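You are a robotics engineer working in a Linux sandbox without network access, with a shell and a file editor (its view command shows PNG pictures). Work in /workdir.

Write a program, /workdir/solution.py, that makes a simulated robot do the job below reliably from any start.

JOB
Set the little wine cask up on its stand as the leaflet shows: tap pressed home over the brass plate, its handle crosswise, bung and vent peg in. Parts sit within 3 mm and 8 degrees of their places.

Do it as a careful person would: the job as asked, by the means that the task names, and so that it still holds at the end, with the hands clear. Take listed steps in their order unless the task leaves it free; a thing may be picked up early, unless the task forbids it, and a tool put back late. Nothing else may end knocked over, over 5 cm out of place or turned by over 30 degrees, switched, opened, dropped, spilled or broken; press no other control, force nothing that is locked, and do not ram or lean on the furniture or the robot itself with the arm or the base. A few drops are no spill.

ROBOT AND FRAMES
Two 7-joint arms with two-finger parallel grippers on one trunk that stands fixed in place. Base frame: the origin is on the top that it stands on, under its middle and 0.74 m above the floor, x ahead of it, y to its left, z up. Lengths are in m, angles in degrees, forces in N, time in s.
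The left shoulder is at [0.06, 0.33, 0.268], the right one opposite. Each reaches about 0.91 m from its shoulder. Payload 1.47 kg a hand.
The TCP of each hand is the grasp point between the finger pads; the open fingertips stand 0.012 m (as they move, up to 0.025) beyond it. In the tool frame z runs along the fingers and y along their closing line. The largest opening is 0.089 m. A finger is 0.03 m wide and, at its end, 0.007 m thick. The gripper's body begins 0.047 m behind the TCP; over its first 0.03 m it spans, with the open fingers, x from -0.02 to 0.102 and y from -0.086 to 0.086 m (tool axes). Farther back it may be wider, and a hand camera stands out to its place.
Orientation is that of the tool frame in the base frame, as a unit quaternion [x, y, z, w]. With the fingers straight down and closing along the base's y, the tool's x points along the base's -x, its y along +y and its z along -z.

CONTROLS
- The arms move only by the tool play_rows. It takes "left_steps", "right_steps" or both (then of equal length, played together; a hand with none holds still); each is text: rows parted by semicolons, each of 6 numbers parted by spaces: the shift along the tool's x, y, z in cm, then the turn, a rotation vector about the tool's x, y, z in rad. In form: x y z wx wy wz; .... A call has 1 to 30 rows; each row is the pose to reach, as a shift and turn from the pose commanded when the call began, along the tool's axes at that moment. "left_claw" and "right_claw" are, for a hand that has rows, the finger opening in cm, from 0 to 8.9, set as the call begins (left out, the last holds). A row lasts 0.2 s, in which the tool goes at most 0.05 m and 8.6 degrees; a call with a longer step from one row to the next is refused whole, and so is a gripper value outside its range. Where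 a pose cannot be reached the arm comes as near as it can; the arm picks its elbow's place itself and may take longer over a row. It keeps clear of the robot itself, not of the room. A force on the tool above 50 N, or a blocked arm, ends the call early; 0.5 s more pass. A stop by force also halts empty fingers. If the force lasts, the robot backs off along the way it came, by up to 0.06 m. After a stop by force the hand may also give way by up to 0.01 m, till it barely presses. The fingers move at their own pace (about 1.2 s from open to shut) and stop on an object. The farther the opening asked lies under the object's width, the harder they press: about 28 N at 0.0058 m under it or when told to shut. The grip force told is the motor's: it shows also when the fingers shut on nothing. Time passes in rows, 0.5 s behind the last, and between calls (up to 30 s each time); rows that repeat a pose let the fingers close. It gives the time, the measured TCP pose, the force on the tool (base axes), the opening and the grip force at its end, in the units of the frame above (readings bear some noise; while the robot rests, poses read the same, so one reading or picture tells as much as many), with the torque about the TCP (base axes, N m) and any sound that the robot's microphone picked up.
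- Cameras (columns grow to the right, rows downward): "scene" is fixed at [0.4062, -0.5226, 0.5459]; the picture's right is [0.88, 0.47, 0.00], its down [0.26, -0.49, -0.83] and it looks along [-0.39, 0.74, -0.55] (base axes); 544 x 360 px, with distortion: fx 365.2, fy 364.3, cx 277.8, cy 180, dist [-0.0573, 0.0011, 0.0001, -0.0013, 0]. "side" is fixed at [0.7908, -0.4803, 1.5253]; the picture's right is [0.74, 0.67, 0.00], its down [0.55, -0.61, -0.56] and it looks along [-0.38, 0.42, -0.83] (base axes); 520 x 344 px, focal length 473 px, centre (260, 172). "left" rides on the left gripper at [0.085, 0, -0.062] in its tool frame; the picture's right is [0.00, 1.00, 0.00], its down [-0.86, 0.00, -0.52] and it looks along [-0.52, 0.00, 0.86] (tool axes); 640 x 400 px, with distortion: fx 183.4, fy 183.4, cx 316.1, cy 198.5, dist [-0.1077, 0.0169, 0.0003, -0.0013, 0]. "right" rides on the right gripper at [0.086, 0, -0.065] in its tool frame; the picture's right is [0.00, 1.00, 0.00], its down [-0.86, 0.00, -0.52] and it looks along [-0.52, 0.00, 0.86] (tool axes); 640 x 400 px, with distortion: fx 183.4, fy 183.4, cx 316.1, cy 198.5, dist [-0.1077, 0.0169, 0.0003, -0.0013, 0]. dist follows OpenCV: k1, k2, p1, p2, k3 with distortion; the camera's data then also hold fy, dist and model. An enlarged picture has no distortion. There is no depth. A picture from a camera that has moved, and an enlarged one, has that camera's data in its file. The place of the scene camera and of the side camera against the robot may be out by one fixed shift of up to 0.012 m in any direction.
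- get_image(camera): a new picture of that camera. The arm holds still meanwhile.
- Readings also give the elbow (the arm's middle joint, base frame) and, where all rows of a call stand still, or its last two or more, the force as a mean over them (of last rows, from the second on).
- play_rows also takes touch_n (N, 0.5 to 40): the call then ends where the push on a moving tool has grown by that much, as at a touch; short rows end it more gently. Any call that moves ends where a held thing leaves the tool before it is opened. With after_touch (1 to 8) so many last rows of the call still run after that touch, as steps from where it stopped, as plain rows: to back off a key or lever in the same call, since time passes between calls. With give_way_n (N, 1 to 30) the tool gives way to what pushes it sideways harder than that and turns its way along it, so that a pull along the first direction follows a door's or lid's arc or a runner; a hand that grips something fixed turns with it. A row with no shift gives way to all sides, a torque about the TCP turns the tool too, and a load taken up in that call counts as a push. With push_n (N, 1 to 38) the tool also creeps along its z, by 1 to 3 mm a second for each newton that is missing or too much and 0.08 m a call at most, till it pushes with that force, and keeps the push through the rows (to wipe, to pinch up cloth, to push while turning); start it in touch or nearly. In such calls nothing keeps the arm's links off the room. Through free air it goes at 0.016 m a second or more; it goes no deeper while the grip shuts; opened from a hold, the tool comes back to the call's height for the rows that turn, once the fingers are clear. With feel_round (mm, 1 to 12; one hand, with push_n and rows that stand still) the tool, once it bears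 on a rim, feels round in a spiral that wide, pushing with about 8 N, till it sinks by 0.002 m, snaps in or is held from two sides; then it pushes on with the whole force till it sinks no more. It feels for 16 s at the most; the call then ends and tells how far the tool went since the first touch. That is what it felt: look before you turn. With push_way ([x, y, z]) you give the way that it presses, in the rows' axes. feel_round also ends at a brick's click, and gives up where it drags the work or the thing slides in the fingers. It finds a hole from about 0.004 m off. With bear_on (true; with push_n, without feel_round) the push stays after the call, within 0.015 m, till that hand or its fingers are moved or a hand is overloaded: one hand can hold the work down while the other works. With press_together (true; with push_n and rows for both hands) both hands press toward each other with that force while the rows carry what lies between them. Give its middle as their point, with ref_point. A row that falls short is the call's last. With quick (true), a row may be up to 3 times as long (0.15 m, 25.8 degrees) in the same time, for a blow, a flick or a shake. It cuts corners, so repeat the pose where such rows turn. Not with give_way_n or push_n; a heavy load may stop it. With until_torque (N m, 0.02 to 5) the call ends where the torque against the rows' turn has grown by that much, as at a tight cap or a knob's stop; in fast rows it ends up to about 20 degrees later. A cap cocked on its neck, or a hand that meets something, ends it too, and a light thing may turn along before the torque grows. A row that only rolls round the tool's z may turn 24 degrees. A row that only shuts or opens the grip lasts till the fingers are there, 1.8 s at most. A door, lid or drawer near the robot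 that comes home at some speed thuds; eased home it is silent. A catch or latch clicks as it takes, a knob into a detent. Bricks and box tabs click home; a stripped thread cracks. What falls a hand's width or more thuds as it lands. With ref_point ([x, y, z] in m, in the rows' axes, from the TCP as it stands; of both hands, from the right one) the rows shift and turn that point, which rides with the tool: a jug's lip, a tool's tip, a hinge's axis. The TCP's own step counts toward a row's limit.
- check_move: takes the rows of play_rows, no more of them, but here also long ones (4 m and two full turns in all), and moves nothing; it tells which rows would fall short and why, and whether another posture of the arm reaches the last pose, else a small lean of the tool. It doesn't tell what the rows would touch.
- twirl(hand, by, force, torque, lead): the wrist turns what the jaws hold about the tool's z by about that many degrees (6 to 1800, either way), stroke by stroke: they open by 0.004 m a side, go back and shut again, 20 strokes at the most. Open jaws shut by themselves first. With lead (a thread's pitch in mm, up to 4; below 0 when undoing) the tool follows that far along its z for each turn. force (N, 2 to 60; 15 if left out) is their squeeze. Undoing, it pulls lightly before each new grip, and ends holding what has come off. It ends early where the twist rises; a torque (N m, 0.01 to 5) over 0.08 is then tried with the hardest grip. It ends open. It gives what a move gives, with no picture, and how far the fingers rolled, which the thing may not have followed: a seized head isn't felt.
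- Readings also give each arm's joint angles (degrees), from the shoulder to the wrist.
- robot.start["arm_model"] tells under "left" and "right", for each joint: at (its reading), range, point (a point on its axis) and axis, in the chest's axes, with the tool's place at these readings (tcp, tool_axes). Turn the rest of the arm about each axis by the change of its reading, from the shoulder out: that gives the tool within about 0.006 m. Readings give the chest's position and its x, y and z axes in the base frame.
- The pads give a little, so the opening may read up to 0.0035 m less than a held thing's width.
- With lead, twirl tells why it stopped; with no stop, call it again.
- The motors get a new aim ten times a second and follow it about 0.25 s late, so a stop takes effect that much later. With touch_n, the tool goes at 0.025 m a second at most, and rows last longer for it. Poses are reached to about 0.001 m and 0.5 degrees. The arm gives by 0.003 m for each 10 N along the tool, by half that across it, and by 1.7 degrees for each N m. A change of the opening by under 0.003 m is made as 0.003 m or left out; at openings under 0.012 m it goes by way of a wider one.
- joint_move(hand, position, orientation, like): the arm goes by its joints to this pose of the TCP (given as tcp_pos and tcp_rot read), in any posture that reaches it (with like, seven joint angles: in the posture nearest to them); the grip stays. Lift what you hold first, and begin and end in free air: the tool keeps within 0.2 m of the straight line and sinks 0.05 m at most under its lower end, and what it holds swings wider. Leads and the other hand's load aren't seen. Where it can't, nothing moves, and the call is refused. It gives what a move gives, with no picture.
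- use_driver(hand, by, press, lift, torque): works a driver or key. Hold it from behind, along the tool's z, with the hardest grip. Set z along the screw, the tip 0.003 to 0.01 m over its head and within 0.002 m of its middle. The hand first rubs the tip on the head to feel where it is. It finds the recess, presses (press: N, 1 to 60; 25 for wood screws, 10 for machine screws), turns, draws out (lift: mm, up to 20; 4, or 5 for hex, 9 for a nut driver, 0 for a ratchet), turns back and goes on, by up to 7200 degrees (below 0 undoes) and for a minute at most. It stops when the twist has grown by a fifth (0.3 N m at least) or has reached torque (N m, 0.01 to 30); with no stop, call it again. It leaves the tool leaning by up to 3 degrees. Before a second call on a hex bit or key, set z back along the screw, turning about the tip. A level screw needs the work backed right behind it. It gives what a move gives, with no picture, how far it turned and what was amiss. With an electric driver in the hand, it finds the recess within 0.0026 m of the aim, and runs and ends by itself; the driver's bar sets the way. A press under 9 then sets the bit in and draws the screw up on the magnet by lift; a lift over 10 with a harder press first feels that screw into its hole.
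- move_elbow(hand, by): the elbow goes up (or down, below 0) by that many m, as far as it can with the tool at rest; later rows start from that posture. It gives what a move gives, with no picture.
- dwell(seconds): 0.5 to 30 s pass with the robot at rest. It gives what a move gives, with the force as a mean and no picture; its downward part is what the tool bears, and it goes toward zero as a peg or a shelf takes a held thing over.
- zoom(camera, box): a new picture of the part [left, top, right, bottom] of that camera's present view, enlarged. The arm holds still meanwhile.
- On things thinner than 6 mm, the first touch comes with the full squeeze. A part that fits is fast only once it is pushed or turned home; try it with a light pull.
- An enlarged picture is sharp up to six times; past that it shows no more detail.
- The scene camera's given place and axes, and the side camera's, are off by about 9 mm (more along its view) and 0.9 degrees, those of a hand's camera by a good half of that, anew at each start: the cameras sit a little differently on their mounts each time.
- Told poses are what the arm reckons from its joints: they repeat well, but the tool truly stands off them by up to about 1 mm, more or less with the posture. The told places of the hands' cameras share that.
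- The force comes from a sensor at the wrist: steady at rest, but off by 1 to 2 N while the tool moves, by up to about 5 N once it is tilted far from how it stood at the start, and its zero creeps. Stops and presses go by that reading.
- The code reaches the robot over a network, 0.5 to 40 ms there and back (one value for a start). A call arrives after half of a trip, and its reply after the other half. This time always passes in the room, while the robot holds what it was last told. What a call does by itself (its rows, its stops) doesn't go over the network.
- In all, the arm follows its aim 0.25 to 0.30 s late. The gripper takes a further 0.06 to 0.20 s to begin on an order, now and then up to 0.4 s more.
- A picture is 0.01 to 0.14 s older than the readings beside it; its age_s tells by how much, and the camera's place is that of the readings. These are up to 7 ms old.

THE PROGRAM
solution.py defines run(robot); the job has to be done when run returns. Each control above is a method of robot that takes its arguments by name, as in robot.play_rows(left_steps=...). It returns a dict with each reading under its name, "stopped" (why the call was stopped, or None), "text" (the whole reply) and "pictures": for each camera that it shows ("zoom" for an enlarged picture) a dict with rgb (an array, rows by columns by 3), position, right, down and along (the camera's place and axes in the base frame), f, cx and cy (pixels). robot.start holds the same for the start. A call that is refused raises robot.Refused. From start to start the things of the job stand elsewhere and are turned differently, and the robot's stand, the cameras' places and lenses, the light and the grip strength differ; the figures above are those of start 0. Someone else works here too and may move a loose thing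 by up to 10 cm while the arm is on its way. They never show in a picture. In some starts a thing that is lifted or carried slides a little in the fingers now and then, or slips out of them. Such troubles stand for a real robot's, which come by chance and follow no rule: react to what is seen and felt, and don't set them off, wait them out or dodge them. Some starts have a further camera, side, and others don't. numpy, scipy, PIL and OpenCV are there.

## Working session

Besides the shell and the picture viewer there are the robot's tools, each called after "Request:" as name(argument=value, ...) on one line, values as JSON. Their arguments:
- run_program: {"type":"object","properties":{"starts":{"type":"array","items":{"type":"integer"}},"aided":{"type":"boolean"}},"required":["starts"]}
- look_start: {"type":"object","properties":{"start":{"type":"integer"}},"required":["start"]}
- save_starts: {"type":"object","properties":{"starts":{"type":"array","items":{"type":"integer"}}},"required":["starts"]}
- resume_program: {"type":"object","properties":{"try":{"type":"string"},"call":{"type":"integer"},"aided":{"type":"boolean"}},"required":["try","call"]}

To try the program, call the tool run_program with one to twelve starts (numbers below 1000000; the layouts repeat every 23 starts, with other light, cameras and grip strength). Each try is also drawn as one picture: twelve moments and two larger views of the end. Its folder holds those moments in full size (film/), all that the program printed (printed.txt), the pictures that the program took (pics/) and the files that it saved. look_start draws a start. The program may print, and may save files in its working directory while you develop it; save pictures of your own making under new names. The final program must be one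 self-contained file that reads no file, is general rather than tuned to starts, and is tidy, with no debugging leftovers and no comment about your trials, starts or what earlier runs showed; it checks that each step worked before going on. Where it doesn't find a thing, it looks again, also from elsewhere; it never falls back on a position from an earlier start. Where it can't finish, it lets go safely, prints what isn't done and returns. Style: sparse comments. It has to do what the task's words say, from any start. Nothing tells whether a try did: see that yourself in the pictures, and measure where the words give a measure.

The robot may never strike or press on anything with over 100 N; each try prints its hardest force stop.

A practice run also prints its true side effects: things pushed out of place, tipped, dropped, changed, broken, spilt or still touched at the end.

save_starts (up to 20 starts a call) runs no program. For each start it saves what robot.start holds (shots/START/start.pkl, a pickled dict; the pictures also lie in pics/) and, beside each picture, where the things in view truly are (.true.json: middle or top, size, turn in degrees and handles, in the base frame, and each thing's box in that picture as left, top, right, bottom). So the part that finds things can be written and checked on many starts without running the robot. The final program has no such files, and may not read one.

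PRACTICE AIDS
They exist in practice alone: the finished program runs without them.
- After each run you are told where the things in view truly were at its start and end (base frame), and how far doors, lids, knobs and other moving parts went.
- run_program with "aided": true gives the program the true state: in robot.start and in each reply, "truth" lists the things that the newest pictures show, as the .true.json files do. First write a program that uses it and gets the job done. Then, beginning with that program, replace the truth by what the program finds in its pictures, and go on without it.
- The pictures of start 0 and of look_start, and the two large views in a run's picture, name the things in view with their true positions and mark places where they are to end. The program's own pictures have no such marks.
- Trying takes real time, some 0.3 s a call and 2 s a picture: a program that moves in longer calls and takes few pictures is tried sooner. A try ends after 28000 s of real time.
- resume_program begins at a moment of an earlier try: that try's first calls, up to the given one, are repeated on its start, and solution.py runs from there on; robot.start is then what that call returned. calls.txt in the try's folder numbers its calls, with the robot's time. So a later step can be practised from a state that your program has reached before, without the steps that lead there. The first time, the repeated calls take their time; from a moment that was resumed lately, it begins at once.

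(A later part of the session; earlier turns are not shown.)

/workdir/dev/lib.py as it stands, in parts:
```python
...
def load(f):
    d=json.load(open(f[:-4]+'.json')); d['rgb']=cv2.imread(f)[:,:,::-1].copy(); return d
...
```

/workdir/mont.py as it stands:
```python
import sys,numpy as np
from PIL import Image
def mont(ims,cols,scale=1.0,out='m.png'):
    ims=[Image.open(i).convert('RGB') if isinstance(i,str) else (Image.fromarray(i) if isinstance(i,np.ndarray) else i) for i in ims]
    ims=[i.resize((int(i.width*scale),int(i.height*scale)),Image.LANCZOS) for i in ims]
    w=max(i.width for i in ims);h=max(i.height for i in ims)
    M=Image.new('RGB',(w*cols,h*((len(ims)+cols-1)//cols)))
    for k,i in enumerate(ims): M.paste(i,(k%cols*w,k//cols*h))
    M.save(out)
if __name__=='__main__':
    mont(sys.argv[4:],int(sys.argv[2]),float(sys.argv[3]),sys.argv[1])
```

```bash
cd /workdir; cut -c1-230 runs/016_start6/log.txt | grep -v "squeeze" | head -170
```

```text
   #1 t=158.1 l joint {} (239.7 430.2 159.2 | yaw 60.10 tilt 179.89) F [-0.1  0.4  0.1] M [-0.06 -0.01  0.  ] op 88.8/0N  [  35.  -29.  -47.  148.  154.  -56. -114.]
  fit001 tray views [2] (224.8 445.2 0.2 | yaw 90.34 tilt 0.03) m 0.93 moved [0.21 0.16 0.17 | 0.03 0.01 -0.32]
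  fit002 tray views [2] (224.7 462.9 0.1 | yaw 90.32 tilt 0.03) m 0.71 moved [0.45 0.28 0.11 | 0.03 -0.01 -0.34]
  fit003 tray views [2] (225.0 422.8 0.1 | yaw 90.45 tilt 0.03) m 0.68 moved [0.26 -0.04 0.12 | 0.03 -0.00 -0.21]
  fit004 tray views [2] (225.2 410.1 0.1 | yaw 90.54 tilt 0.02) m 0.72 moved [0.05 -0.19 0.09 | 0.02 -0.01 -0.12]
  fit005 tray views [3] (224.3 445.2 0.3 | yaw 90.20 tilt 0.05) m 0.89 moved [0.01 0.50 0.25 | 0.05 0.00 -0.14]
   #4 t=161.0 l joint {} (212.2 205.4 153.4 | yaw 84.05 tilt 170.01) F [ 0.1 -0.3 -0.2] M [0.03 0.02 0.  ] op 88.8/0N  [ 84. -33. -40. 152. 162. -49. -37.]
  fit006 cask head views [5] (222.0 79.8 103.7 | yaw 93.98 tilt 0.28) m 0.90 moved [-0.98 -0.65 -0.37 | 0.21 0.00 0.01]
   #6 t=162.1 l joint {} (212.1 205.7 183.8 | yaw 84.04 tilt 169.94) F [ 0.   0.  -0.3] M [-0.02  0.    0.  ] op 88.8/0N  [ 83. -36. -37. 149. 163. -55. -36.]
   #7 t=165.7 r joint {} (229.2 -27.1 201.9 | yaw -86.09 tilt 170.10) F [-0.6  0.1  0.3] M [-0.02 -0.08 -0.01] op 74.9/0N  [ 46. -29.  11. 150.  15.  51. 134.]
   #8 t=166.8 r play_ {'right_claw': 6.5} (229.2 -27.2 201.8 | yaw -86.09 tilt 170.10) F [-0.4  0.1  0.4] M [-0.01 -0.06 -0.01] op 64.7/0N  
   #9 t=171.3 r play_ {'touch_n': 5} (228.4 -27.5 101.2 | yaw -86.09 tilt 170.10) F [-0.5  0.1  0.7] M [-0.03 -0.08  0.  ] op 64.4/0N  
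   #10 t=172.7 r play_ {} (227.3 -7.7 101.0 | yaw -86.09 tilt 170.10) F [-0.4 -0.5  0.4] M [ 0.01 -0.08  0.  ] op 64.7/0N  
   #11 t=174.6 l joint {} (226.0 376.1 95.3 | yaw 80.43 tilt 165.82) F [-0.1  0.2  0.1] M [-0.02 -0.01  0.  ] op 88.8/0N  [ 54. -30. -72. 153. 158. -46. -96.]
   #12 t=176.4 l play_ {'left_claw': 3.0} (226.5 375.5 95.2 | yaw 80.24 tilt 166.24) F [0.1 0.3 0.2] M [-0.05  0.02  0.  ] op 29.7/0N  
  fit007 tap views [13] (224.7 365.6 30.4 | yaw 90.04 tilt 1.91) m 0.71 moved [0.42 -0.10 -0.36 | 0.07 -0.10 -0.16]
   #14 t=177.7 l play_ {} (226.5 375.9 70.5 | yaw 80.24 tilt 166.24) F [-0.2  0.2 -0.1] M [-0.04 -0.02  0.01] op 29.7/0N  
   #15 t=179.8 l play_ {'touch_n': 5} (226.4 375.9 45.9 | yaw 80.24 tilt 166.24) F [ 0.2 -0.2  0.8] M [0.   0.01 0.01] op 29.7/0N stopped in row 6 (left hand): the force on the tool changed by as much as was asked; the commanded p
   #16 t=181.3 l play_ {'left_claw': 0} (226.2 376.0 46.1 | yaw 80.25 tilt 166.32) F [-0.9  0.4  1.2] M [0.   0.05 0.  ] op 18.2/28N  
   #17 t=183.7 l play_ {} (226.2 376.1 70.9 | yaw 80.23 tilt 166.33) F [-0.2  0.1 -0.4] M [ 0.   -0.03  0.  ] op 18.2/28N  
   #18 t=185.1 l play_ {} (226.4 376.2 146.0 | yaw 79.85 tilt 166.14) F [ 0.1  0.2 -0.2] M [-0.03  0.02  0.01] op 18.2/28N  
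   #19 t=187.0 l joint {} (214.4 205.3 149.0 | yaw 83.99 tilt 168.12) F [-0.3  0.  -0.5] M [ 0.01 -0.04  0.01] op 18.2/28N  [ 84. -34. -42. 153. 162. -47. -39.]
  fit008 tap views [20] (213.1 196.2 133.1 | yaw 94.47 tilt 0.23) m 0.71 moved [0.87 0.43 0.16 | 0.03 -0.19 0.78]
   #21 t=189.0 l play_ {} (215.4 202.2 99.2 | yaw 83.46 tilt 167.89) F [ 0.  -0.1 -0.5] M [0.03 0.   0.01] op 18.2/28N  
   #22 t=193.1 l play_ {'touch_n': 4} (216.1 187.1 99.4 | yaw 83.46 tilt 167.89) F [ 0.3  1.7 -0.1] M [-0.06 -0.01  0.02] op 18.2/28N stopped in row 18 (left hand): the force on the tool changed by as much as was asked; the comman
   #23 t=194.2 l play_ {'left_claw': 2.6} (216.1 187.1 99.4 | yaw 83.46 tilt 167.89) F [ 0.   0.5 -0.1] M [-0.08  0.    0.  ] op 26.1/0N  
   #24 t=195.7 l play_ {} (216.3 210.7 102.4 | yaw 84.17 tilt 169.49) F [0. 0. 0.] M [ 0.   -0.01  0.  ] op 26.1/0N  
  fit009 tap views [25] (215.4 178.1 82.0 | yaw 94.61 tilt 0.39) m 0.55 moved [0.15 -0.66 -1.50 | 0.44 -0.11 0.60]
   #26 t=197.3 l play_ {'left_claw': 0} (216.1 210.5 102.3 | yaw 84.05 tilt 169.85) F [ 0.  -0.2  0.3] M [ 0.03 -0.01  0.  ] op 0.0/22N  
   #27 t=199.6 l play_ {'touch_n': 3} (216.3 204.7 102.5 | yaw 84.05 tilt 169.85) F [0.  1.1 0.4] M [0.01 0.   0.  ] op 0.0/22N stopped in row 8 (left hand): the force on the tool changed by as much as was asked; the commanded pos
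   #28 t=200.5 l play_ {} (216.2 204.5 102.4 | yaw 84.06 tilt 170.09) F [-0.2  4.   0.6] M [ 0.1  -0.01  0.01] op 0.0/22N  
   #29 t=201.4 l play_ {} (215.8 204.1 102.3 | yaw 84.24 tilt 170.40) F [-0.2  8.5  1.3] M [ 0.14 -0.02  0.01] op 0.0/22N  
   #30 t=202.4 l play_ {} (216.1 203.9 102.1 | yaw 84.24 tilt 170.56) F [-0.1 10.6  1.6] M [0.17 0.   0.01] op 0.0/22N  
   #31 t=203.3 l play_ {} (215.8 203.6 102.1 | yaw 84.17 tilt 170.81) F [ 0.3 14.1  2. ] M [0.22 0.   0.02] op 0.0/22N  
   #32 t=204.3 l play_ {} (215.6 203.1 101.6 | yaw 84.18 tilt 171.11) F [-0.1 18.9  2.3] M [ 0.33 -0.01  0.01] op 0.0/22N  
   #33 t=205.2 l play_ {} (215.1 202.6 101.9 | yaw 84.19 tilt 171.35) F [ 0.1 22.   2.3] M [0.4  0.03 0.01] op 0.0/21N  
   #34 t=206.2 l play_ {} (215.0 202.4 101.8 | yaw 84.19 tilt 171.58) F [-0.1 24.   2.4] M [0.43 0.04 0.01] op 0.0/22N  
   #35 t=207.6 l play_ {} (216.0 200.8 104.6 | yaw 84.27 tilt 171.35) F [-0.9 25.5 10.3] M [ 0.41 -0.07  0.02] op 0.0/22N  
      text: 0.0, -0.0001, 0.2682] / chest axes: [[1.0, 0.0, 0.0001], [0.0, 1.0, 0.0001], [-0.0001, -0.0001, 1.0]] / heard: snap
   #36 t=209.1 l play_ {} (216.2 201.0 102.7 | yaw 84.09 tilt 170.87) F [-1.1 15.2  4.7] M [0.33 0.01 0.  ] op 0.0/22N  
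   #37 t=210.0 l play_ {} (215.9 202.9 102.8 | yaw 84.07 tilt 170.33) F [-0.9  6.9  3.1] M [ 0.15  0.02 -0.01] op 0.0/22N  
   #38 t=210.8 l play_ {} (216.0 203.0 102.8 | yaw 84.06 tilt 169.93) F [-1.2  2.1  0.4] M [ 0.08  0.03 -0.02] op 0.0/21N stopped in row 2 (right hand): the held thing left the tool; the commanded pose is now the measured one 
   #39 t=212.0 l play_ {} (215.3 215.0 102.9 | yaw 84.06 tilt 169.77) F [-0.5 -0.4  0.1] M [ 0.05 -0.07  0.01] op 0.0/22N  
   #40 t=213.3 r play_ {} (227.8 -20.6 100.2 | yaw -86.02 tilt 170.26) F [-0.6  0.1  0.5] M [-0.02 -0.09 -0.01] op 63.7/0N  
   #41 t=214.9 r play_ {} (227.8 -20.7 190.1 | yaw -86.01 tilt 170.35) F [-0.4  0.   0.7] M [-0.01 -0.07 -0.01] op 63.7/0N  
   #42 t=216.0 l play_ {} (215.7 214.4 153.0 | yaw 84.05 tilt 169.85) F [ 0.  -0.1 -0.3] M [0.01 0.   0.  ] op 0.0/21N  
   #43 t=217.9 l play_ {'left_claw': 6.0} (215.4 214.8 152.8 | yaw 84.05 tilt 169.85) F [-0.2 -0.1 -0.2] M [ 0.01 -0.03  0.  ] op 59.7/0N  
  fit010 tap views [44] (215.9 176.4 84.9 | yaw 93.38 tilt 1.34) m 0.72 moved [-1.64 -1.05 1.35 | 1.40 -0.23 -0.63]
   #45 t=220.1 r play_ {'right_claw': 0} (227.7 -20.4 189.7 | yaw -86.02 tilt 170.43) F [-0.7  0.   0.6] M [-0.01 -0.1  -0.01] op 0.0/19N  
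   #46 t=221.2 r play_ {} (224.8 25.3 185.7 | yaw -86.02 tilt 170.43) F [-0.7  0.1  0.4] M [-0.03 -0.1  -0.01] op 0.0/19N  
   #47 t=223.5 r play_ {'touch_n': 3} (225.3 25.1 175.8 | yaw -86.02 tilt 170.43) F [-0.7 -0.4  1.1] M [-0.03 -0.07 -0.01] op 0.0/19N stopped in row 9 (right hand): the force on the tool changed by as much as was asked; the comman
   #48 t=225.6 r play_ {'push_n': 22, 'push_way': [0.16632311195620353, 0.00014588168994942522, 0.9860712961787987], 'bear_on': True} (226.3 29.4 174.7 | yaw -85.64 tilt 169.53) F [-5.  -2.1 21.7] M [-0.01  0.01  0.11] op 0.0/22N 
   #49 t=226.6 l joint {} (215.9 215.0 199.9 | yaw 84.12 tilt 169.77) F [-0.1  0.   0.1] M [0.01 0.   0.  ] op 59.7/0N  [ 82. -39. -36. 148. 163. -58. -36.]
   #50 t=228.3 l joint {} (224.4 420.2 118.7 | yaw 90.16 tilt 180.00) F [-0.4 -0.2  0.2] M [ 0.04 -0.06  0.01] op 59.7/0N  [ 33. -26. -47. 154. 154. -47. -83.]
   #51 t=229.7 l play_ {'left_claw': 4.199999999999999} (224.2 420.0 118.8 | yaw 90.16 tilt 180.00) F [-0.2 -0.2  0. ] M [ 0.03 -0.02  0.  ] op 41.6/0N  
  fit011 handle views [52] (224.8 420.3 18.2 | yaw 90.16 tilt 0.04) m 0.48 moved [0.13 -0.32 -0.08 | -0.01 -0.00 -0.04]
   #53 t=230.9 l play_ {} (224.2 420.6 83.7 | yaw 90.16 tilt 179.89) F [-0.1 -0.1 -0.3] M [ 0.01 -0.02  0.  ] op 41.6/0N  
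   #54 t=233.0 l play_ {'touch_n': 5} (224.4 419.9 49.3 | yaw 90.16 tilt 179.89) F [-0.4 -0.5  0.1] M [ 0.07 -0.06  0.  ] op 41.6/0N  
   #55 t=234.3 l play_ {'left_claw': 0} (224.3 419.9 49.4 | yaw 90.16 tilt 180.00) F [-0.5 -0.5  0.4] M [ 0.08 -0.04  0.  ] op 30.0/27N  
   #56 t=236.7 l play_ {} (224.1 420.6 73.9 | yaw 90.16 tilt 180.00) F [ 0.1  0.  -0.3] M [-0.01  0.02 -0.01] op 30.0/28N  
   #57 t=238.8 l play_ {} (224.3 420.3 219.3 | yaw 90.16 tilt 180.00) F [ 0.   0.  -0.2] M [ 0.    0.   -0.01] op 30.0/28N  
   #58 t=240.8 l joint {} (216.5 175.3 173.8 | yaw 93.24 tilt 178.78) F [ 0.1  0.  -0.5] M [-0.01  0.02  0.  ] op 30.0/28N  [ 96. -21. -42. 142. 164. -55. -21.]
  fit012 handle views [59] (215.7 176.9 144.0 | yaw 93.00 tilt 1.58) m 0.40 moved [1.32 0.24 1.35 | 0.01 -0.98 -0.25]
   #60 t=241.9 l play_ {} (217.5 176.5 147.0 | yaw 93.24 tilt 178.78) F [-0.2 -0.1 -0.3] M [ 0.01 -0.03  0.  ] op 30.0/28N  
   #61 t=242.9 l play_ {'touch_n': 3} (216.9 175.6 146.4 | yaw 93.24 tilt 178.78) F [-0.1 -0.1  0.2] M [-0.02  0.02  0.  ] op 30.0/28N stopped in row 2 (left hand): the force on the tool changed by as much as was asked; the comman
   #62 t=244.1 l play_ {'left_claw': 3.8} (216.9 175.6 146.4 | yaw 93.24 tilt 178.78) F [ 0.1 -0.1  0. ] M [0.01 0.03 0.  ] op 38.0/0N  
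   #63 t=244.8 l play_ {} (217.5 176.6 166.1 | yaw 93.24 tilt 178.76) F [ 0.  -0.2  0.1] M [0.03 0.   0.  ] op 38.0/0N  
  fit013 handle views [64] (216.9 175.0 114.6 | yaw 93.98 tilt 1.46) m 0.53 moved [-0.89 -0.47 -0.60 | 0.12 -0.52 0.72]
   #65 t=246.6 l play_ {'left_claw': 0} (217.4 176.6 165.8 | yaw 93.24 tilt 178.78) F [-0.2 -0.4 -0.2] M [ 0.06 -0.03 -0.01] op 0.0/23N  
   #66 t=248.4 l play_ {'touch_n': 3} (217.2 176.5 159.6 | yaw 93.24 tilt 178.78) F [-0.1  0.1  1. ] M [-0.03  0.03 -0.01] op 0.0/23N stopped in row 7 (left hand): the force on the tool changed by as much as was asked; the command
   #67 t=249.4 l play_ {} (217.2 176.4 159.5 | yaw 93.24 tilt 178.78) F [-0.1  0.5  2.6] M [-0.02  0.04 -0.01] op 0.0/23N  
   #68 t=250.3 l play_ {} (217.1 176.2 159.0 | yaw 93.24 tilt 178.78) F [-0.4  0.6  4.5] M [-0.01  0.03 -0.01] op 0.0/22N  
   #69 t=251.2 l play_ {} (217.1 176.1 158.7 | yaw 93.24 tilt 178.78) F [-0.4  0.7  5. ] M [-0.02  0.04 -0.01] op 0.0/23N  
   #70 t=252.2 l play_ {} (217.1 176.2 158.2 | yaw 93.16 tilt 178.69) F [-0.9  0.7  6.9] M [ 0.    0.05 -0.01] op 0.0/23N  
   #71 t=253.1 l play_ {} (217.2 176.0 158.0 | yaw 93.16 tilt 178.69) F [-0.9  0.8  7.8] M [ 0.02  0.04 -0.01] op 0.0/22N  
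   #72 t=254.0 l play_ {} (217.3 176.0 157.1 | yaw 93.08 tilt 178.69) F [-1.2  0.9  9.6] M [ 0.04  0.04 -0.03] op 0.0/23N  
   #73 t=255.0 l play_ {} (217.4 175.8 156.8 | yaw 93.08 tilt 178.69) F [-1.5  1.1 13.5] M [ 0.05  0.08 -0.03] op 0.0/22N  
   #74 t=255.9 l play_ {} (217.5 175.8 156.7 | yaw 93.08 tilt 178.69) F [-1.4  1.  13.4] M [ 0.06  0.09 -0.04] op 0.0/22N  
   #75 t=256.8 l play_ {} (217.5 175.8 156.6 | yaw 93.08 tilt 178.76) F [-0.9  1.3 16.1] M [ 0.05  0.07 -0.04] op 0.0/22N  
   #76 t=257.8 l play_ {} (217.5 175.7 156.6 | yaw 93.08 tilt 178.76) F [-1.3  1.6 19. ] M [ 0.05  0.08 -0.04] op 0.0/22N  
   #77 t=258.7 l play_ {} (217.7 175.1 156.8 | yaw 93.08 tilt 178.82) F [-1.8  1.9 21.8] M [ 0.06  0.09 -0.04] op 0.0/23N  
   #78 t=259.6 l play_ {} (218.2 175.4 156.7 | yaw 93.08 tilt 178.51) F [-3.1  1.8 24.5] M [ 0.04  0.17 -0.04] op 0.0/22N  
   #79 t=260.6 l play_ {} (218.2 174.7 156.5 | yaw 93.08 tilt 178.66) F [-3.   1.9 27.3] M [ 0.07  0.16 -0.05] op 0.0/22N  
   #80 t=261.5 l play_ {} (217.9 174.7 156.4 | yaw 93.00 tilt 178.82) F [-2.6  2.4 29.9] M [ 0.08  0.11 -0.06] op 0.0/22N  
   #81 t=262.4 l play_ {} (218.0 174.6 156.4 | yaw 93.00 tilt 178.82) F [-2.2  2.7 32.6] M [ 0.08  0.11 -0.06] op 0.0/22N  
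   #82 t=263.4 l play_ {} (218.1 174.2 156.3 | yaw 93.00 tilt 178.72) F [-2.6  2.8 35.2] M [ 0.09  0.12 -0.07] op 0.0/22N  
   #83 t=265.1 l play_ {} (218.0 173.5 159.1 | yaw 93.24 tilt 178.78) F [ 0.4 -0.2  0.3] M [ 0.03  0.06 -0.01] op 0.0/23N  
   #84 t=266.1 l play_ {} (218.0 174.0 199.6 | yaw 93.24 tilt 178.76) F [-0.1 -0.2 -0.4] M [ 0.03 -0.02 -0.01] op 0.0/22N  
   #85 t=268.0 l play_ {'left_claw': 6.0} (217.9 173.9 199.5 | yaw 93.24 tilt 178.76) F [-0.3 -0.2 -0.3] M [ 0.03 -0.04 -0.01] op 60.1/0N  
  fit014 handle views [86] (217.3 175.8 115.6 | yaw 93.49 tilt 2.90) m 0.68 moved [-0.14 -0.89 0.32 | 0.25 -2.52 0.28]
   #87 t=269.3 r play_ {} (227.4 28.9 174.5 | yaw -85.80 tilt 169.29) F [-1.5  1.1 13.7] M [ 0.15 -0.02  0.02] op 0.0/22N  
   #88 t=270.4 r play_ {} (226.7 25.8 225.8 | yaw -86.01 tilt 170.10) F [-0.5 -0.1  0.6] M [ 0.   -0.07 -0.01] op 0.0/19N  
   #89 t=273.4 r joint {} (331.0 -150.4 249.7 | yaw -0.00 tilt 179.74) F [-0.5  0.   0.5] M [ 0.01 -0.07  0.  ] op 0.0/19N  [ 18. -30.  13. 141.   7.  69.  27.]
   #90 t=274.5 l play_ {} (217.9 174.1 239.5 | yaw 93.24 tilt 178.92) F [ 0.  -0.1 -0.1] M [ 0.01  0.   -0.01] op 60.1/0N  
   #91 t=276.5 l joint {} (223.2 50.6 244.5 | yaw 93.89 tilt 179.84) F [-0.1 -0.4 -0.4] M [ 0.06 -0.02  0.  ] op 60.1/0N  [158. -20. -83. 115. 159. -69.  -3.]
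  fit015 cask views [92] (223.2 81.6 103.7 | yaw 94.22 tilt 0.26) m 0.87 moved [0.69 -2.01 -0.37 | 0.27 -0.30 0.24]
   #93 t=277.5 l joint {} (223.3 50.8 244.3 | yaw 93.89 tilt 179.68) F [-0.1 -0.2 -0.2] M [ 0.04 -0.01  0.  ] op 60.1/0N  [158. -20. -82. 115. 159. -69.  -3.]
   #94 t=279.9 l joint {} (223.5 263.0 179.6 | yaw 91.94 tilt 179.38) F [-0.2  0.  -0.1] M [-0.01 -0.03 -0.01] op 60.1/0N  [ 75. -34. -34. 151. 158. -60. -31.]
   #95 t=282.0 l joint {} (224.4 475.4 115.1 | yaw 90.16 tilt 179.68) F [ 0.2 -0.7  0. ] M [0.1  0.03 0.  ] op 60.1/0N  [  30.  -20.  -59.  148.  156.  -45. -100.]
   #96 t=283.3 l play_ {'left_claw': 3.8} (224.5 475.2 115.1 | yaw 90.16 tilt 179.74) F [ 0.1 -0.4  0.4] M [0.06 0.03 0.  ] op 38.0/0N  
  fit016 bung views [97] (224.3 475.1 18.3 | yaw 90.20 tilt 0.06) m 0.92 moved [-0.12 -0.10 0.02 | 0.02 0.01 0.00]
   #98 t=284.4 l play_ {} (224.2 475.3 80.3 | yaw 90.16 tilt 179.74) F [-0.3  0.2 -0.3] M [-0.02 -0.03  0.  ] op 38.0/0N  
   #99 t=286.6 l play_ {'touch_n': 5} (224.3 475.0 44.8 | yaw 90.16 tilt 179.68) F [ 0.1 -0.1  0.2] M [0.01 0.02 0.  ] op 38.0/0N  
   #100 t=288.1 l play_ {'left_claw': 0} (224.3 475.0 44.8 | yaw 90.16 tilt 179.68) F [ 0.  -0.1  0.2] M [0.01 0.01 0.  ] op 25.1/28N  
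   #101 t=290.4 l play_ {} (224.2 475.2 69.9 | yaw 90.16 tilt 179.68) F [-0.3  0.2 -0.2] M [-0.04 -0.03 -0.01] op 25.1/27N  
   #102 t=292.6 l play_ {} (224.3 475.3 215.1 | yaw 90.16 tilt 179.89) F [ 0.2 -0.2 -0.2] M [ 0.03  0.03 -0.01] op 25.1/28N  
   #103 t=294.4 l joint {} (223.4 278.1 219.8 | yaw 91.88 tilt 177.13) F [ 0.2 -0.1 -0.4] M [ 0.02  0.04 -0.01] op 25.1/28N  [ 73. -37. -36. 145. 160. -69. -37.]
   #104 t=296.5 l joint {} (223.5 80.9 224.9 | yaw 94.13 tilt 179.49) F [ 0.   0.1 -0.3] M [-0.02  0.02  0.  ] op 25.1/28N  [141. -16. -73. 122. 164. -64. -10.]
  fit017 bung views [105] (223.4 80.7 198.5 | yaw 94.17 tilt 0.34) m 0.89 moved [-0.42 0.12 0.15 | 0.08 -0.01 0.00]
   #106 t=297.5 l play_ {} (223.1 82.0 197.7 | yaw 94.13 tilt 179.59) F [ 0.1 -0.2  0.3] M [0.02 0.02 0.  ] op 25.1/28N  
   #107 t=299.1 l play_ {'touch_n': 3} (223.7 81.9 192.9 | yaw 94.13 tilt 179.59) F [ 0.1 -0.3 -1.1] M [-0.03 -0.05  0.  ] op 25.1/28N stopped in row 6 (left hand): the force on the tool changed by as much as was asked; the comman
   #108 t=300.3 l play_ {'left_claw': 3.4000000000000004} (223.5 82.1 193.8 | yaw 94.13 tilt 179.59) F [-0.2  0.2  0.1] M [-0.03 -0.02  0.  ] op 34.3/0N  
   #109 t=301.0 l play_ {} (224.2 81.6 209.3 | yaw 94.21 tilt 179.59) F [ 0.   0.  -0.1] M [-0.01  0.01  0.  ] op 34.3/0N  
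  fit018 bung views [110] (223.2 82.0 166.5 | yaw 94.17 tilt 0.34) m 0.90 moved [0.44 0.35 0.03 | 0.12 -0.07 0.00]
   #111 t=302.7 l play_ {'left_claw': 0} (224.1 81.6 209.1 | yaw 94.21 tilt 179.59) F [ 0.   0.  -0.2] M [0.   0.01 0.  ] op 0.0/20N  
   #112 t=304.7 l play_ {'touch_n': 3} (223.7 81.6 202.2 | yaw 94.21 tilt 179.59) F [ 0.  -0.2  0. ] M [0.02 0.   0.  ] op 0.0/20N stopped in row 7 (left hand): the force on the tool changed by as much as was asked; the commanded 
   #113 t=305.6 l play_ {} (223.8 81.4 201.6 | yaw 94.21 tilt 179.59) F [ 0.2 -0.4  1. ] M [-0.01  0.    0.01] op 0.0/22N  
   #114 t=306.6 l play_ {} (223.8 81.3 201.5 | yaw 94.21 tilt 179.59) F [0.  0.  2.9] M [0.01 0.01 0.01] op 0.0/22N  
   #115 t=307.5 l play_ {} (223.8 81.2 201.1 | yaw 94.13 tilt 179.59) F [0.  0.4 4.6] M [0.01 0.01 0.01] op 0.0/22N  
   #116 t=308.4 l play_ {} (223.7 81.0 200.7 | yaw 94.21 tilt 179.74) F [0.6 0.  7.4] M [ 0.01 -0.02  0.  ] op 0.0/22N  
   #117 t=309.4 l play_ {} (223.5 80.8 200.1 | yaw 94.13 tilt 179.59) F [0.  1.  6.9] M [ 0.04  0.   -0.01] op 0.0/22N  
   #118 t=310.3 l play_ {} (223.5 80.7 199.2 | yaw 94.13 tilt 179.68) F [0.2 1.4 7. ] M [ 0.02  0.   -0.01] op 0.0/22N  
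   #119 t=311.3 l play_ {} (223.4 80.8 198.9 | yaw 94.13 tilt 179.64) F [ 0.6  0.8 10.5] M [-0.02 -0.02  0.  ] op 0.0/22N  
   #120 t=312.2 l play_ {} (223.4 80.8 198.9 | yaw 94.13 tilt 179.64) F [ 0.5  0.8 10.6] M [-0.01 -0.03 -0.01] op 0.0/22N  
   #121 t=313.1 l play_ {} (223.7 80.8 197.9 | yaw 94.14 tilt 179.53) F [-0.5 -0.1 11.1] M [-0.04 -0.03  0.  ] op 0.0/22N  
   #122 t=314.1 l play_ {} (223.4 80.8 196.7 | yaw 94.13 tilt 179.74) F [ 0.4  0.4 11.5] M [ 0.03 -0.08  0.  ] op 0.0/22N  
   #123 t=315.0 l play_ {} (223.6 80.9 196.7 | yaw 94.14 tilt 179.53) F [-0.7  0.1 13.6] M [ 0.01 -0.04  0.  ] op 0.0/22N  
   #124 t=315.9 l play_ {} (223.5 80.5 195.3 | yaw 94.13 tilt 179.74) F [ 0.   0.6 14.3] M [ 0.05 -0.06  0.  ] op 0.0/22N  
   #125 t=316.9 l play_ {} (223.8 80.7 194.9 | yaw 94.14 tilt 179.53) F [-0.8 -0.3 14.2] M [ 0.02 -0.02  0.  ] op 0.0/22N  
   #126 t=317.8 l play_ {} (223.5 80.6 193.7 | yaw 94.13 tilt 179.64) F [ 0.   0.5 14.7] M [ 0.08 -0.05  0.  ] op 0.0/22N  
   #127 t=318.7 l play_ {} (223.6 80.6 193.0 | yaw 94.13 tilt 179.59) F [-0.7 -0.1 14.3] M [0.01 0.01 0.  ] op 0.0/22N  
   #128 t=319.7 l play_ {} (223.9 80.4 191.9 | yaw 94.13 tilt 179.59) F [-0.9  0.1 15.6] M [0.06 0.   0.  ] op 0.0/22N  
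   #129 t=320.8 l play_ {} (223.6 80.8 193.7 | yaw 94.13 tilt 179.68) F [ 0.  -0.3 -0.1] M [0.04 0.   0.  ] op 0.0/20N  
   #130 t=321.8 l play_ {} (223.8 80.4 234.4 | yaw 94.21 tilt 179.53) F [0.5 0.  0.4] M [-0.02  0.08 -0.01] op 0.0/20N  
   #131 t=323.7 l play_ {'left_claw': 6.0} (223.4 80.6 233.4 | yaw 94.21 tilt 179.89) F [-0.4 -0.1  0.1] M [ 0.01 -0.05 -0.01] op 59.7/0N  
  fit019 bung views [132] (222.4 85.1 163.8 | yaw 94.17 tilt 0.97) m 0.47 moved [3.22 0.56 -2.74 | 0.42 0.60 0.00]
   #133 t=324.6 l joint {} (223.4 80.6 233.4 | yaw 94.21 tilt 179.84) F [-0.3 -0.1  0.1] M [ 0.02 -0.04  0.  ] op 59.7/0N  [140. -17. -70. 121. 163. -66.  -8.]
   #134 t=326.9 l joint {} (223.6 303.1 174.4 | yaw 92.11 tilt 179.66) F [-0.1 -0.1 -0.2] M [ 0.01 -0.01 -0.01] op 59.7/0N  [ 62. -36. -34. 153. 157. -60. -42.]
   #135 t=328.5 l joint {} (223.9 414.2 144.8 | yaw 90.39 tilt 175.65) F [-0.1  0.  -0.1] M [-0.01 -0.02  0.  ] op 59.7/0N  [ 37. -30. -51. 150. 156. -55. -84.]
   #136 t=329.8 l joint {} (223.7 525.4 115.3 | yaw 90.08 tilt 179.84) F [ 0.2 -0.3  0.2] M [0.03 0.03 0.  ] op 59.7/0N  [  39.  -18.  -78.  141.  156.  -46. -111.]
   #137 t=331.3 l play_ {'left_claw': 2.5} (223.7 525.5 115.2 | yaw 90.08 tilt 179.84) F [ 0.2 -0.2  0.2] M [0.02 0.04 0.  ] op 24.8/0N  
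  fit020 vent peg views [138] (224.4 524.7 18.3 | yaw 90.20 tilt 0.06) m 0.90 moved [-0.50 -0.28 0.02 | 0.01 0.01 0.00]
   #139 t=332.3 l play_ {} (224.4 524.5 80.3 | yaw 90.08 tilt 179.68) F [ 0.  -0.1 -0.1] M [0.   0.01 0.  ] op 24.8/0N  
   #140 t=334.4 l play_ {'touch_n': 5} (224.1 524.8 45.2 | yaw 90.08 tilt 179.84) F [-0.1  0.   0.1] M [-0.01 -0.01  0.  ] op 24.8/0N  
   #141 t=336.0 l play_ {'left_claw': 0} (224.1 524.9 45.3 | yaw 90.08 tilt 179.84) F [-0.3  0.1  0.2] M [-0.03 -0.03  0.  ] op 12.9/28N  
   #142 t=338.3 l play_ {} (224.4 525.1 70.3 | yaw 90.08 tilt 179.84) F [ 0.1  0.  -0.2] M [ 0.    0.03 -0.01] op 12.9/28N  
   #143 t=340.5 l play_ {} (224.1 524.7 215.9 | yaw 90.08 tilt 179.77) F [ 0.  -0.5 -0.1] M [ 0.07  0.01 -0.01] op 12.9/27N  
   #144 t=342.5 l joint {} (223.8 303.0 233.3 | yaw 92.27 tilt 179.13) F [0.  0.2 0.1] M [-0.03  0.    0.  ] op 12.9/28N  [ 65. -40. -32. 145. 160. -72. -41.]
   #145 t=344.7 l joint {} (222.9 81.9 250.8 | yaw 94.14 tilt 179.42) F [-0.3  0.   0. ] M [ 0.   -0.03  0.  ] op 12.9/28N  [137. -18. -67. 120. 162. -68.  -8.]
  fit021 vent peg views [146] (222.9 82.0 224.7 | yaw 94.25 tilt 0.44) m 0.74 moved [0.39 0.15 0.94 | -0.01 -0.53 0.00]
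   #147 t=345.8 l play_ {} (222.9 81.8 222.7 | yaw 94.14 tilt 179.53) F [-0.1 -0.4 -0.1] M [ 0.05 -0.01  0.  ] op 12.9/28N  
   #148 t=349.1 l play_ {'touch_n': 3} (223.3 81.5 201.8 | yaw 94.14 tilt 179.53) F [ 0.4 -1.  -0.1] M [-0.03 -0.02  0.  ] op 12.9/28N  
   #149 t=350.2 l play_ {'left_claw': 2.0999999999999996} (223.3 81.5 201.7 | yaw 94.14 tilt 179.53) F [-0.1 -0.1  0. ] M [0.01 0.   0.  ] op 21.1/0N  
   #150 t=351.2 l play_ {} (223.5 81.2 222.8 | yaw 94.13 tilt 179.77) F [-0.1 -0.3  0.2] M [ 0.04 -0.01 -0.01] op 21.1/0N  
  fit022 vent peg views [151] (222.6 84.9 172.6 | yaw 94.25 tilt 0.64) m 0.50 moved [3.27 0.42 -3.09 | 0.25 0.61 0.00]
   #152 t=352.6 l play_ {'left_claw': 0} (223.6 81.2 222.7 | yaw 94.13 tilt 179.77) F [-0.1 -0.2  0.3] M [ 0.02 -0.01 -0.01] op 0.0/21N  
   #153 t=355.0 l play_ {'touch_n': 3} (223.7 81.4 210.9 | yaw 94.13 tilt 179.77) F [ 0.1 -0.1  0.2] M [0.01 0.02 0.  ] op 0.0/21N  
   #154 t=355.9 l play_ {} (223.5 81.4 210.1 | yaw 94.13 tilt 179.77) F [ 0.4 -0.2  0.3] M [0.02 0.07 0.  ] op 0.0/21N  
   #155 t=356.8 l play_ {} (223.4 81.3 209.0 | yaw 94.13 tilt 179.77) F [ 0.1 -0.2  0.5] M [0.02 0.01 0.  ] op 0.0/21N  
   #156 t=357.8 l play_ {} (223.5 81.1 208.8 | yaw 94.13 tilt 179.74) F [-0.1 -0.5  2.9] M [ 0.03 -0.01  0.  ] op 0.0/22N  
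   #157 t=358.7 l play_ {} (223.6 81.0 208.7 | yaw 94.13 tilt 179.74) F [-0.3  0.6  6.2] M [ 0.06 -0.01  0.  ] op 0.0/22N  
   #158 t=359.6 l play_ {} (223.6 80.8 208.6 | yaw 94.13 tilt 179.74) F [-0.3  1.3  8.9] M [0.08 0.   0.03] op 0.0/22N  
   #159 t=360.6 l play_ {} (223.6 80.8 208.6 | yaw 94.13 tilt 179.74) F [-0.3  1.1  8.8] M [0.08 0.   0.01] op 0.0/22N  
   #160 t=361.5 l play_ {} (223.7 80.6 208.5 | yaw 94.13 tilt 179.64) F [-0.4  2.  11.5] M [ 0.1  -0.01  0.01] op 0.0/22N  
   #161 t=362.4 l play_ {} (223.6 80.6 208.5 | yaw 94.13 tilt 179.74) F [ 0.2  1.4 14.1] M [ 0.09 -0.02 -0.01] op 0.0/22N  
   #162 t=363.4 l play_ {} (223.5 80.5 208.4 | yaw 94.13 tilt 179.74) F [ 0.2  1.9 16.8] M [ 0.1  -0.01  0.03] op 0.0/22N  
   #163 t=364.3 l play_ {} (223.5 80.3 208.3 | yaw 94.13 tilt 179.74) F [ 0.   2.6 19.5] M [ 0.12 -0.02 -0.01] op 0.0/22N  
   #164 t=365.2 l play_ {} (223.8 80.4 208.3 | yaw 93.97 tilt 179.74) F [-1.1  2.2 21.9] M [0.11 0.03 0.01] op 0.0/22N  
   #165 t=366.2 l play_ {} (223.7 79.8 208.2 | yaw 94.13 tilt 179.64) F [-0.4  3.7 24.9] M [0.15 0.02 0.01] op 0.0/22N  
   #166 t=367.1 l play_ {} (223.9 79.8 208.1 | yaw 94.13 tilt 179.77) F [-1.8  3.3 27.6] M [0.16 0.06 0.  ] op 0.0/22N  
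```

```bash
cd /workdir; R=runs/016_start6; python3 mont.py m.png 2 1 $R/fit010_0.jpg $R/fit011_0.jpg $R/fit012_0.jpg $R/fit013_0.jpg $R/fit014_0.jpg $R/fit015_0.jpg
```

```text
(no output)
```

View /workdir/m.png

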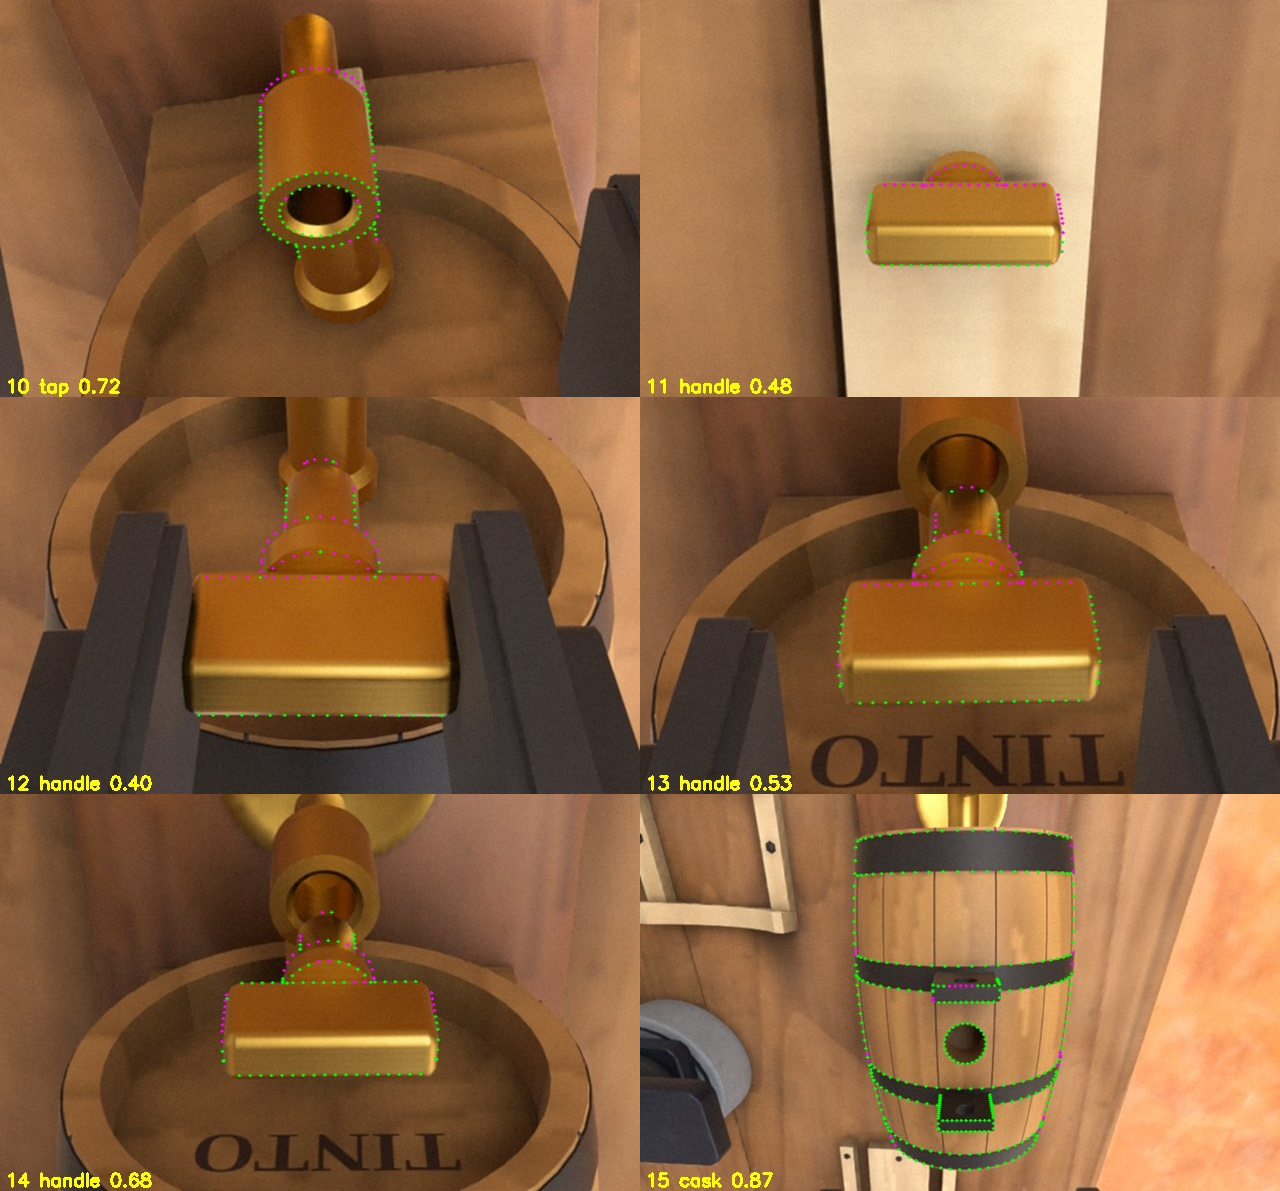

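```bash
cd /workdir; R=runs/016_start6; python3 mont.py m.png 2 1 $R/fit016_0.jpg $R/fit017_0.jpg $R/fit018_0.jpg $R/fit019_0.jpg $R/fit021_0.jpg $R/fit023_0.jpg; ls shots/6 shots/6/pics; python3 -c "
import json,glob
seen={}
for f in glob.glob('shots/6/**/*.true.json',recursive=True):
    d=json.load(open(f))
    for t in (d if isinstance(d,list) else d.get('things',d)):
        seen[t['name']]=t
for t in seen.values(): print({k:v for k,v in t.items() if k!='box'})
"; sed -n 100,160p $R/calls.txt | cut -c1-100
```

```text
shots/6:
pics
start.pkl

shots/6/pics:
000_left.json
000_left.png
000_left.true.json
000_right.json
000_right.png
000_right.true.json
000_scene.json
000_scene.png
000_scene.true.json
000_side.json
000_side.png
000_side.true.json
{'name': 'cask stand base', 'centre': [0.22, 0.105, 0.01], 'size': [0.22, 0.12, 0.02], 'yaw': 94.0, 'tilt': 0, 'foot_top_z': [0.0, 0.02]}
{'name': 'cask saddle', 'centre': [0.14, -0.12, 0.034], 'size': [0.092, 0.012, 0.068], 'yaw': 90.0, 'tilt': 0, 'foot_top_z': [0.0, 0.068]}
{'name': 'notched rail', 'centre': [0.297, -0.148, 0.01], 'size': [0.116, 0.012, 0.02], 'yaw': 115.0, 'tilt': 0, 'foot_top_z': [0.0, 0.02]}
{'name': 'little wine cask', 'centre': [0.06, 0.15, 0.07], 'size': [0.103, 0.127, 0.14], 'yaw': -180.0, 'tilt': 90, 'foot_top_z': [0.006, 0.133]}
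{'name': 'tap handle', 'centre': [0.225, 0.42, 0.02], 'size': [0.03, 0.014, 0.036], 'yaw': -180.0, 'tilt': 0, 'foot_top_z': [0.002, 0.038]}
{'name': 'wooden bung', 'centre': [0.225, 0.475, 0.018], 'size': [0.025, 0.025, 0.025], 'yaw': 90.0, 'tilt': 0, 'foot_top_z': [0.005, 0.03]}
{'name': 'vent peg', 'centre': [0.225, 0.525, 0.019], 'size': [0.013, 0.013, 0.032], 'yaw': 90.0, 'tilt': 0, 'foot_top_z': [0.003, 0.035]}
{'name': 'brass tap', 'centre': [0.225, 0.345, 0.022], 'size': [0.018, 0.042, 0.058], 'yaw': -180.0, 'tilt': 92, 'foot_top_z': [0.0, 0.044]}
100 148.6 s play_rows
101 150.3 s play_rows
102 150.3 s zoom
103 152.6 s play_rows
104 153.9 s play_rows
105 153.9 s zoom
106 154.2 s zoom
107 156.5 s joint_move
108 158.1 s joint_move
109 158.1 s get_image
110 158.7 s zoom
111 161.0 s joint_move
112 161.0 s zoom
113 162.1 s joint_move
114 165.7 s joint_move
115 166.8 s play_rows
116 171.3 s play_rows
117 172.7 s play_rows
118 174.6 s joint_move
119 176.4 s play_rows
120 176.4 s zoom
121 177.7 s play_rows
122 179.8 s play_rows
123 181.3 s play_rows
124 183.7 s play_rows
125 185.1 s play_rows
126 187.0 s joint_move
127 187.0 s zoom
128 189.0 s play_rows
129 193.1 s play_rows
130 194.2 s play_rows
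131 195.7 s play_rows
132 195.8 s zoom
133 197.3 s play_rows
134 199.6 s play_rows
135 200.5 s play_rows
136 201.4 s play_rows
137 202.4 s play_rows
138 203.3 s play_rows
139 204.3 s play_rows
140 205.2 s play_rows
141 206.2 s play_rows
142 207.6 s play_rows
143 209.1 s play_rows
144 210.0 s play_rows
145 210.8 s play_rows
146 212.0 s play_rows
147 213.3 s play_rows
148 214.9 s play_rows
149 216.0 s play_rows
150 217.9 s play_rows
151 217.9 s zoom
152 220.1 s play_rows
153 221.2 s play_rows
154 223.5 s play_rows
155 225.6 s play_rows
156 226.6 s joint_move
157 228.3 s joint_move
158 229.7 s play_rows
159 229.7 s zoom
160 230.9 s play_rows
```

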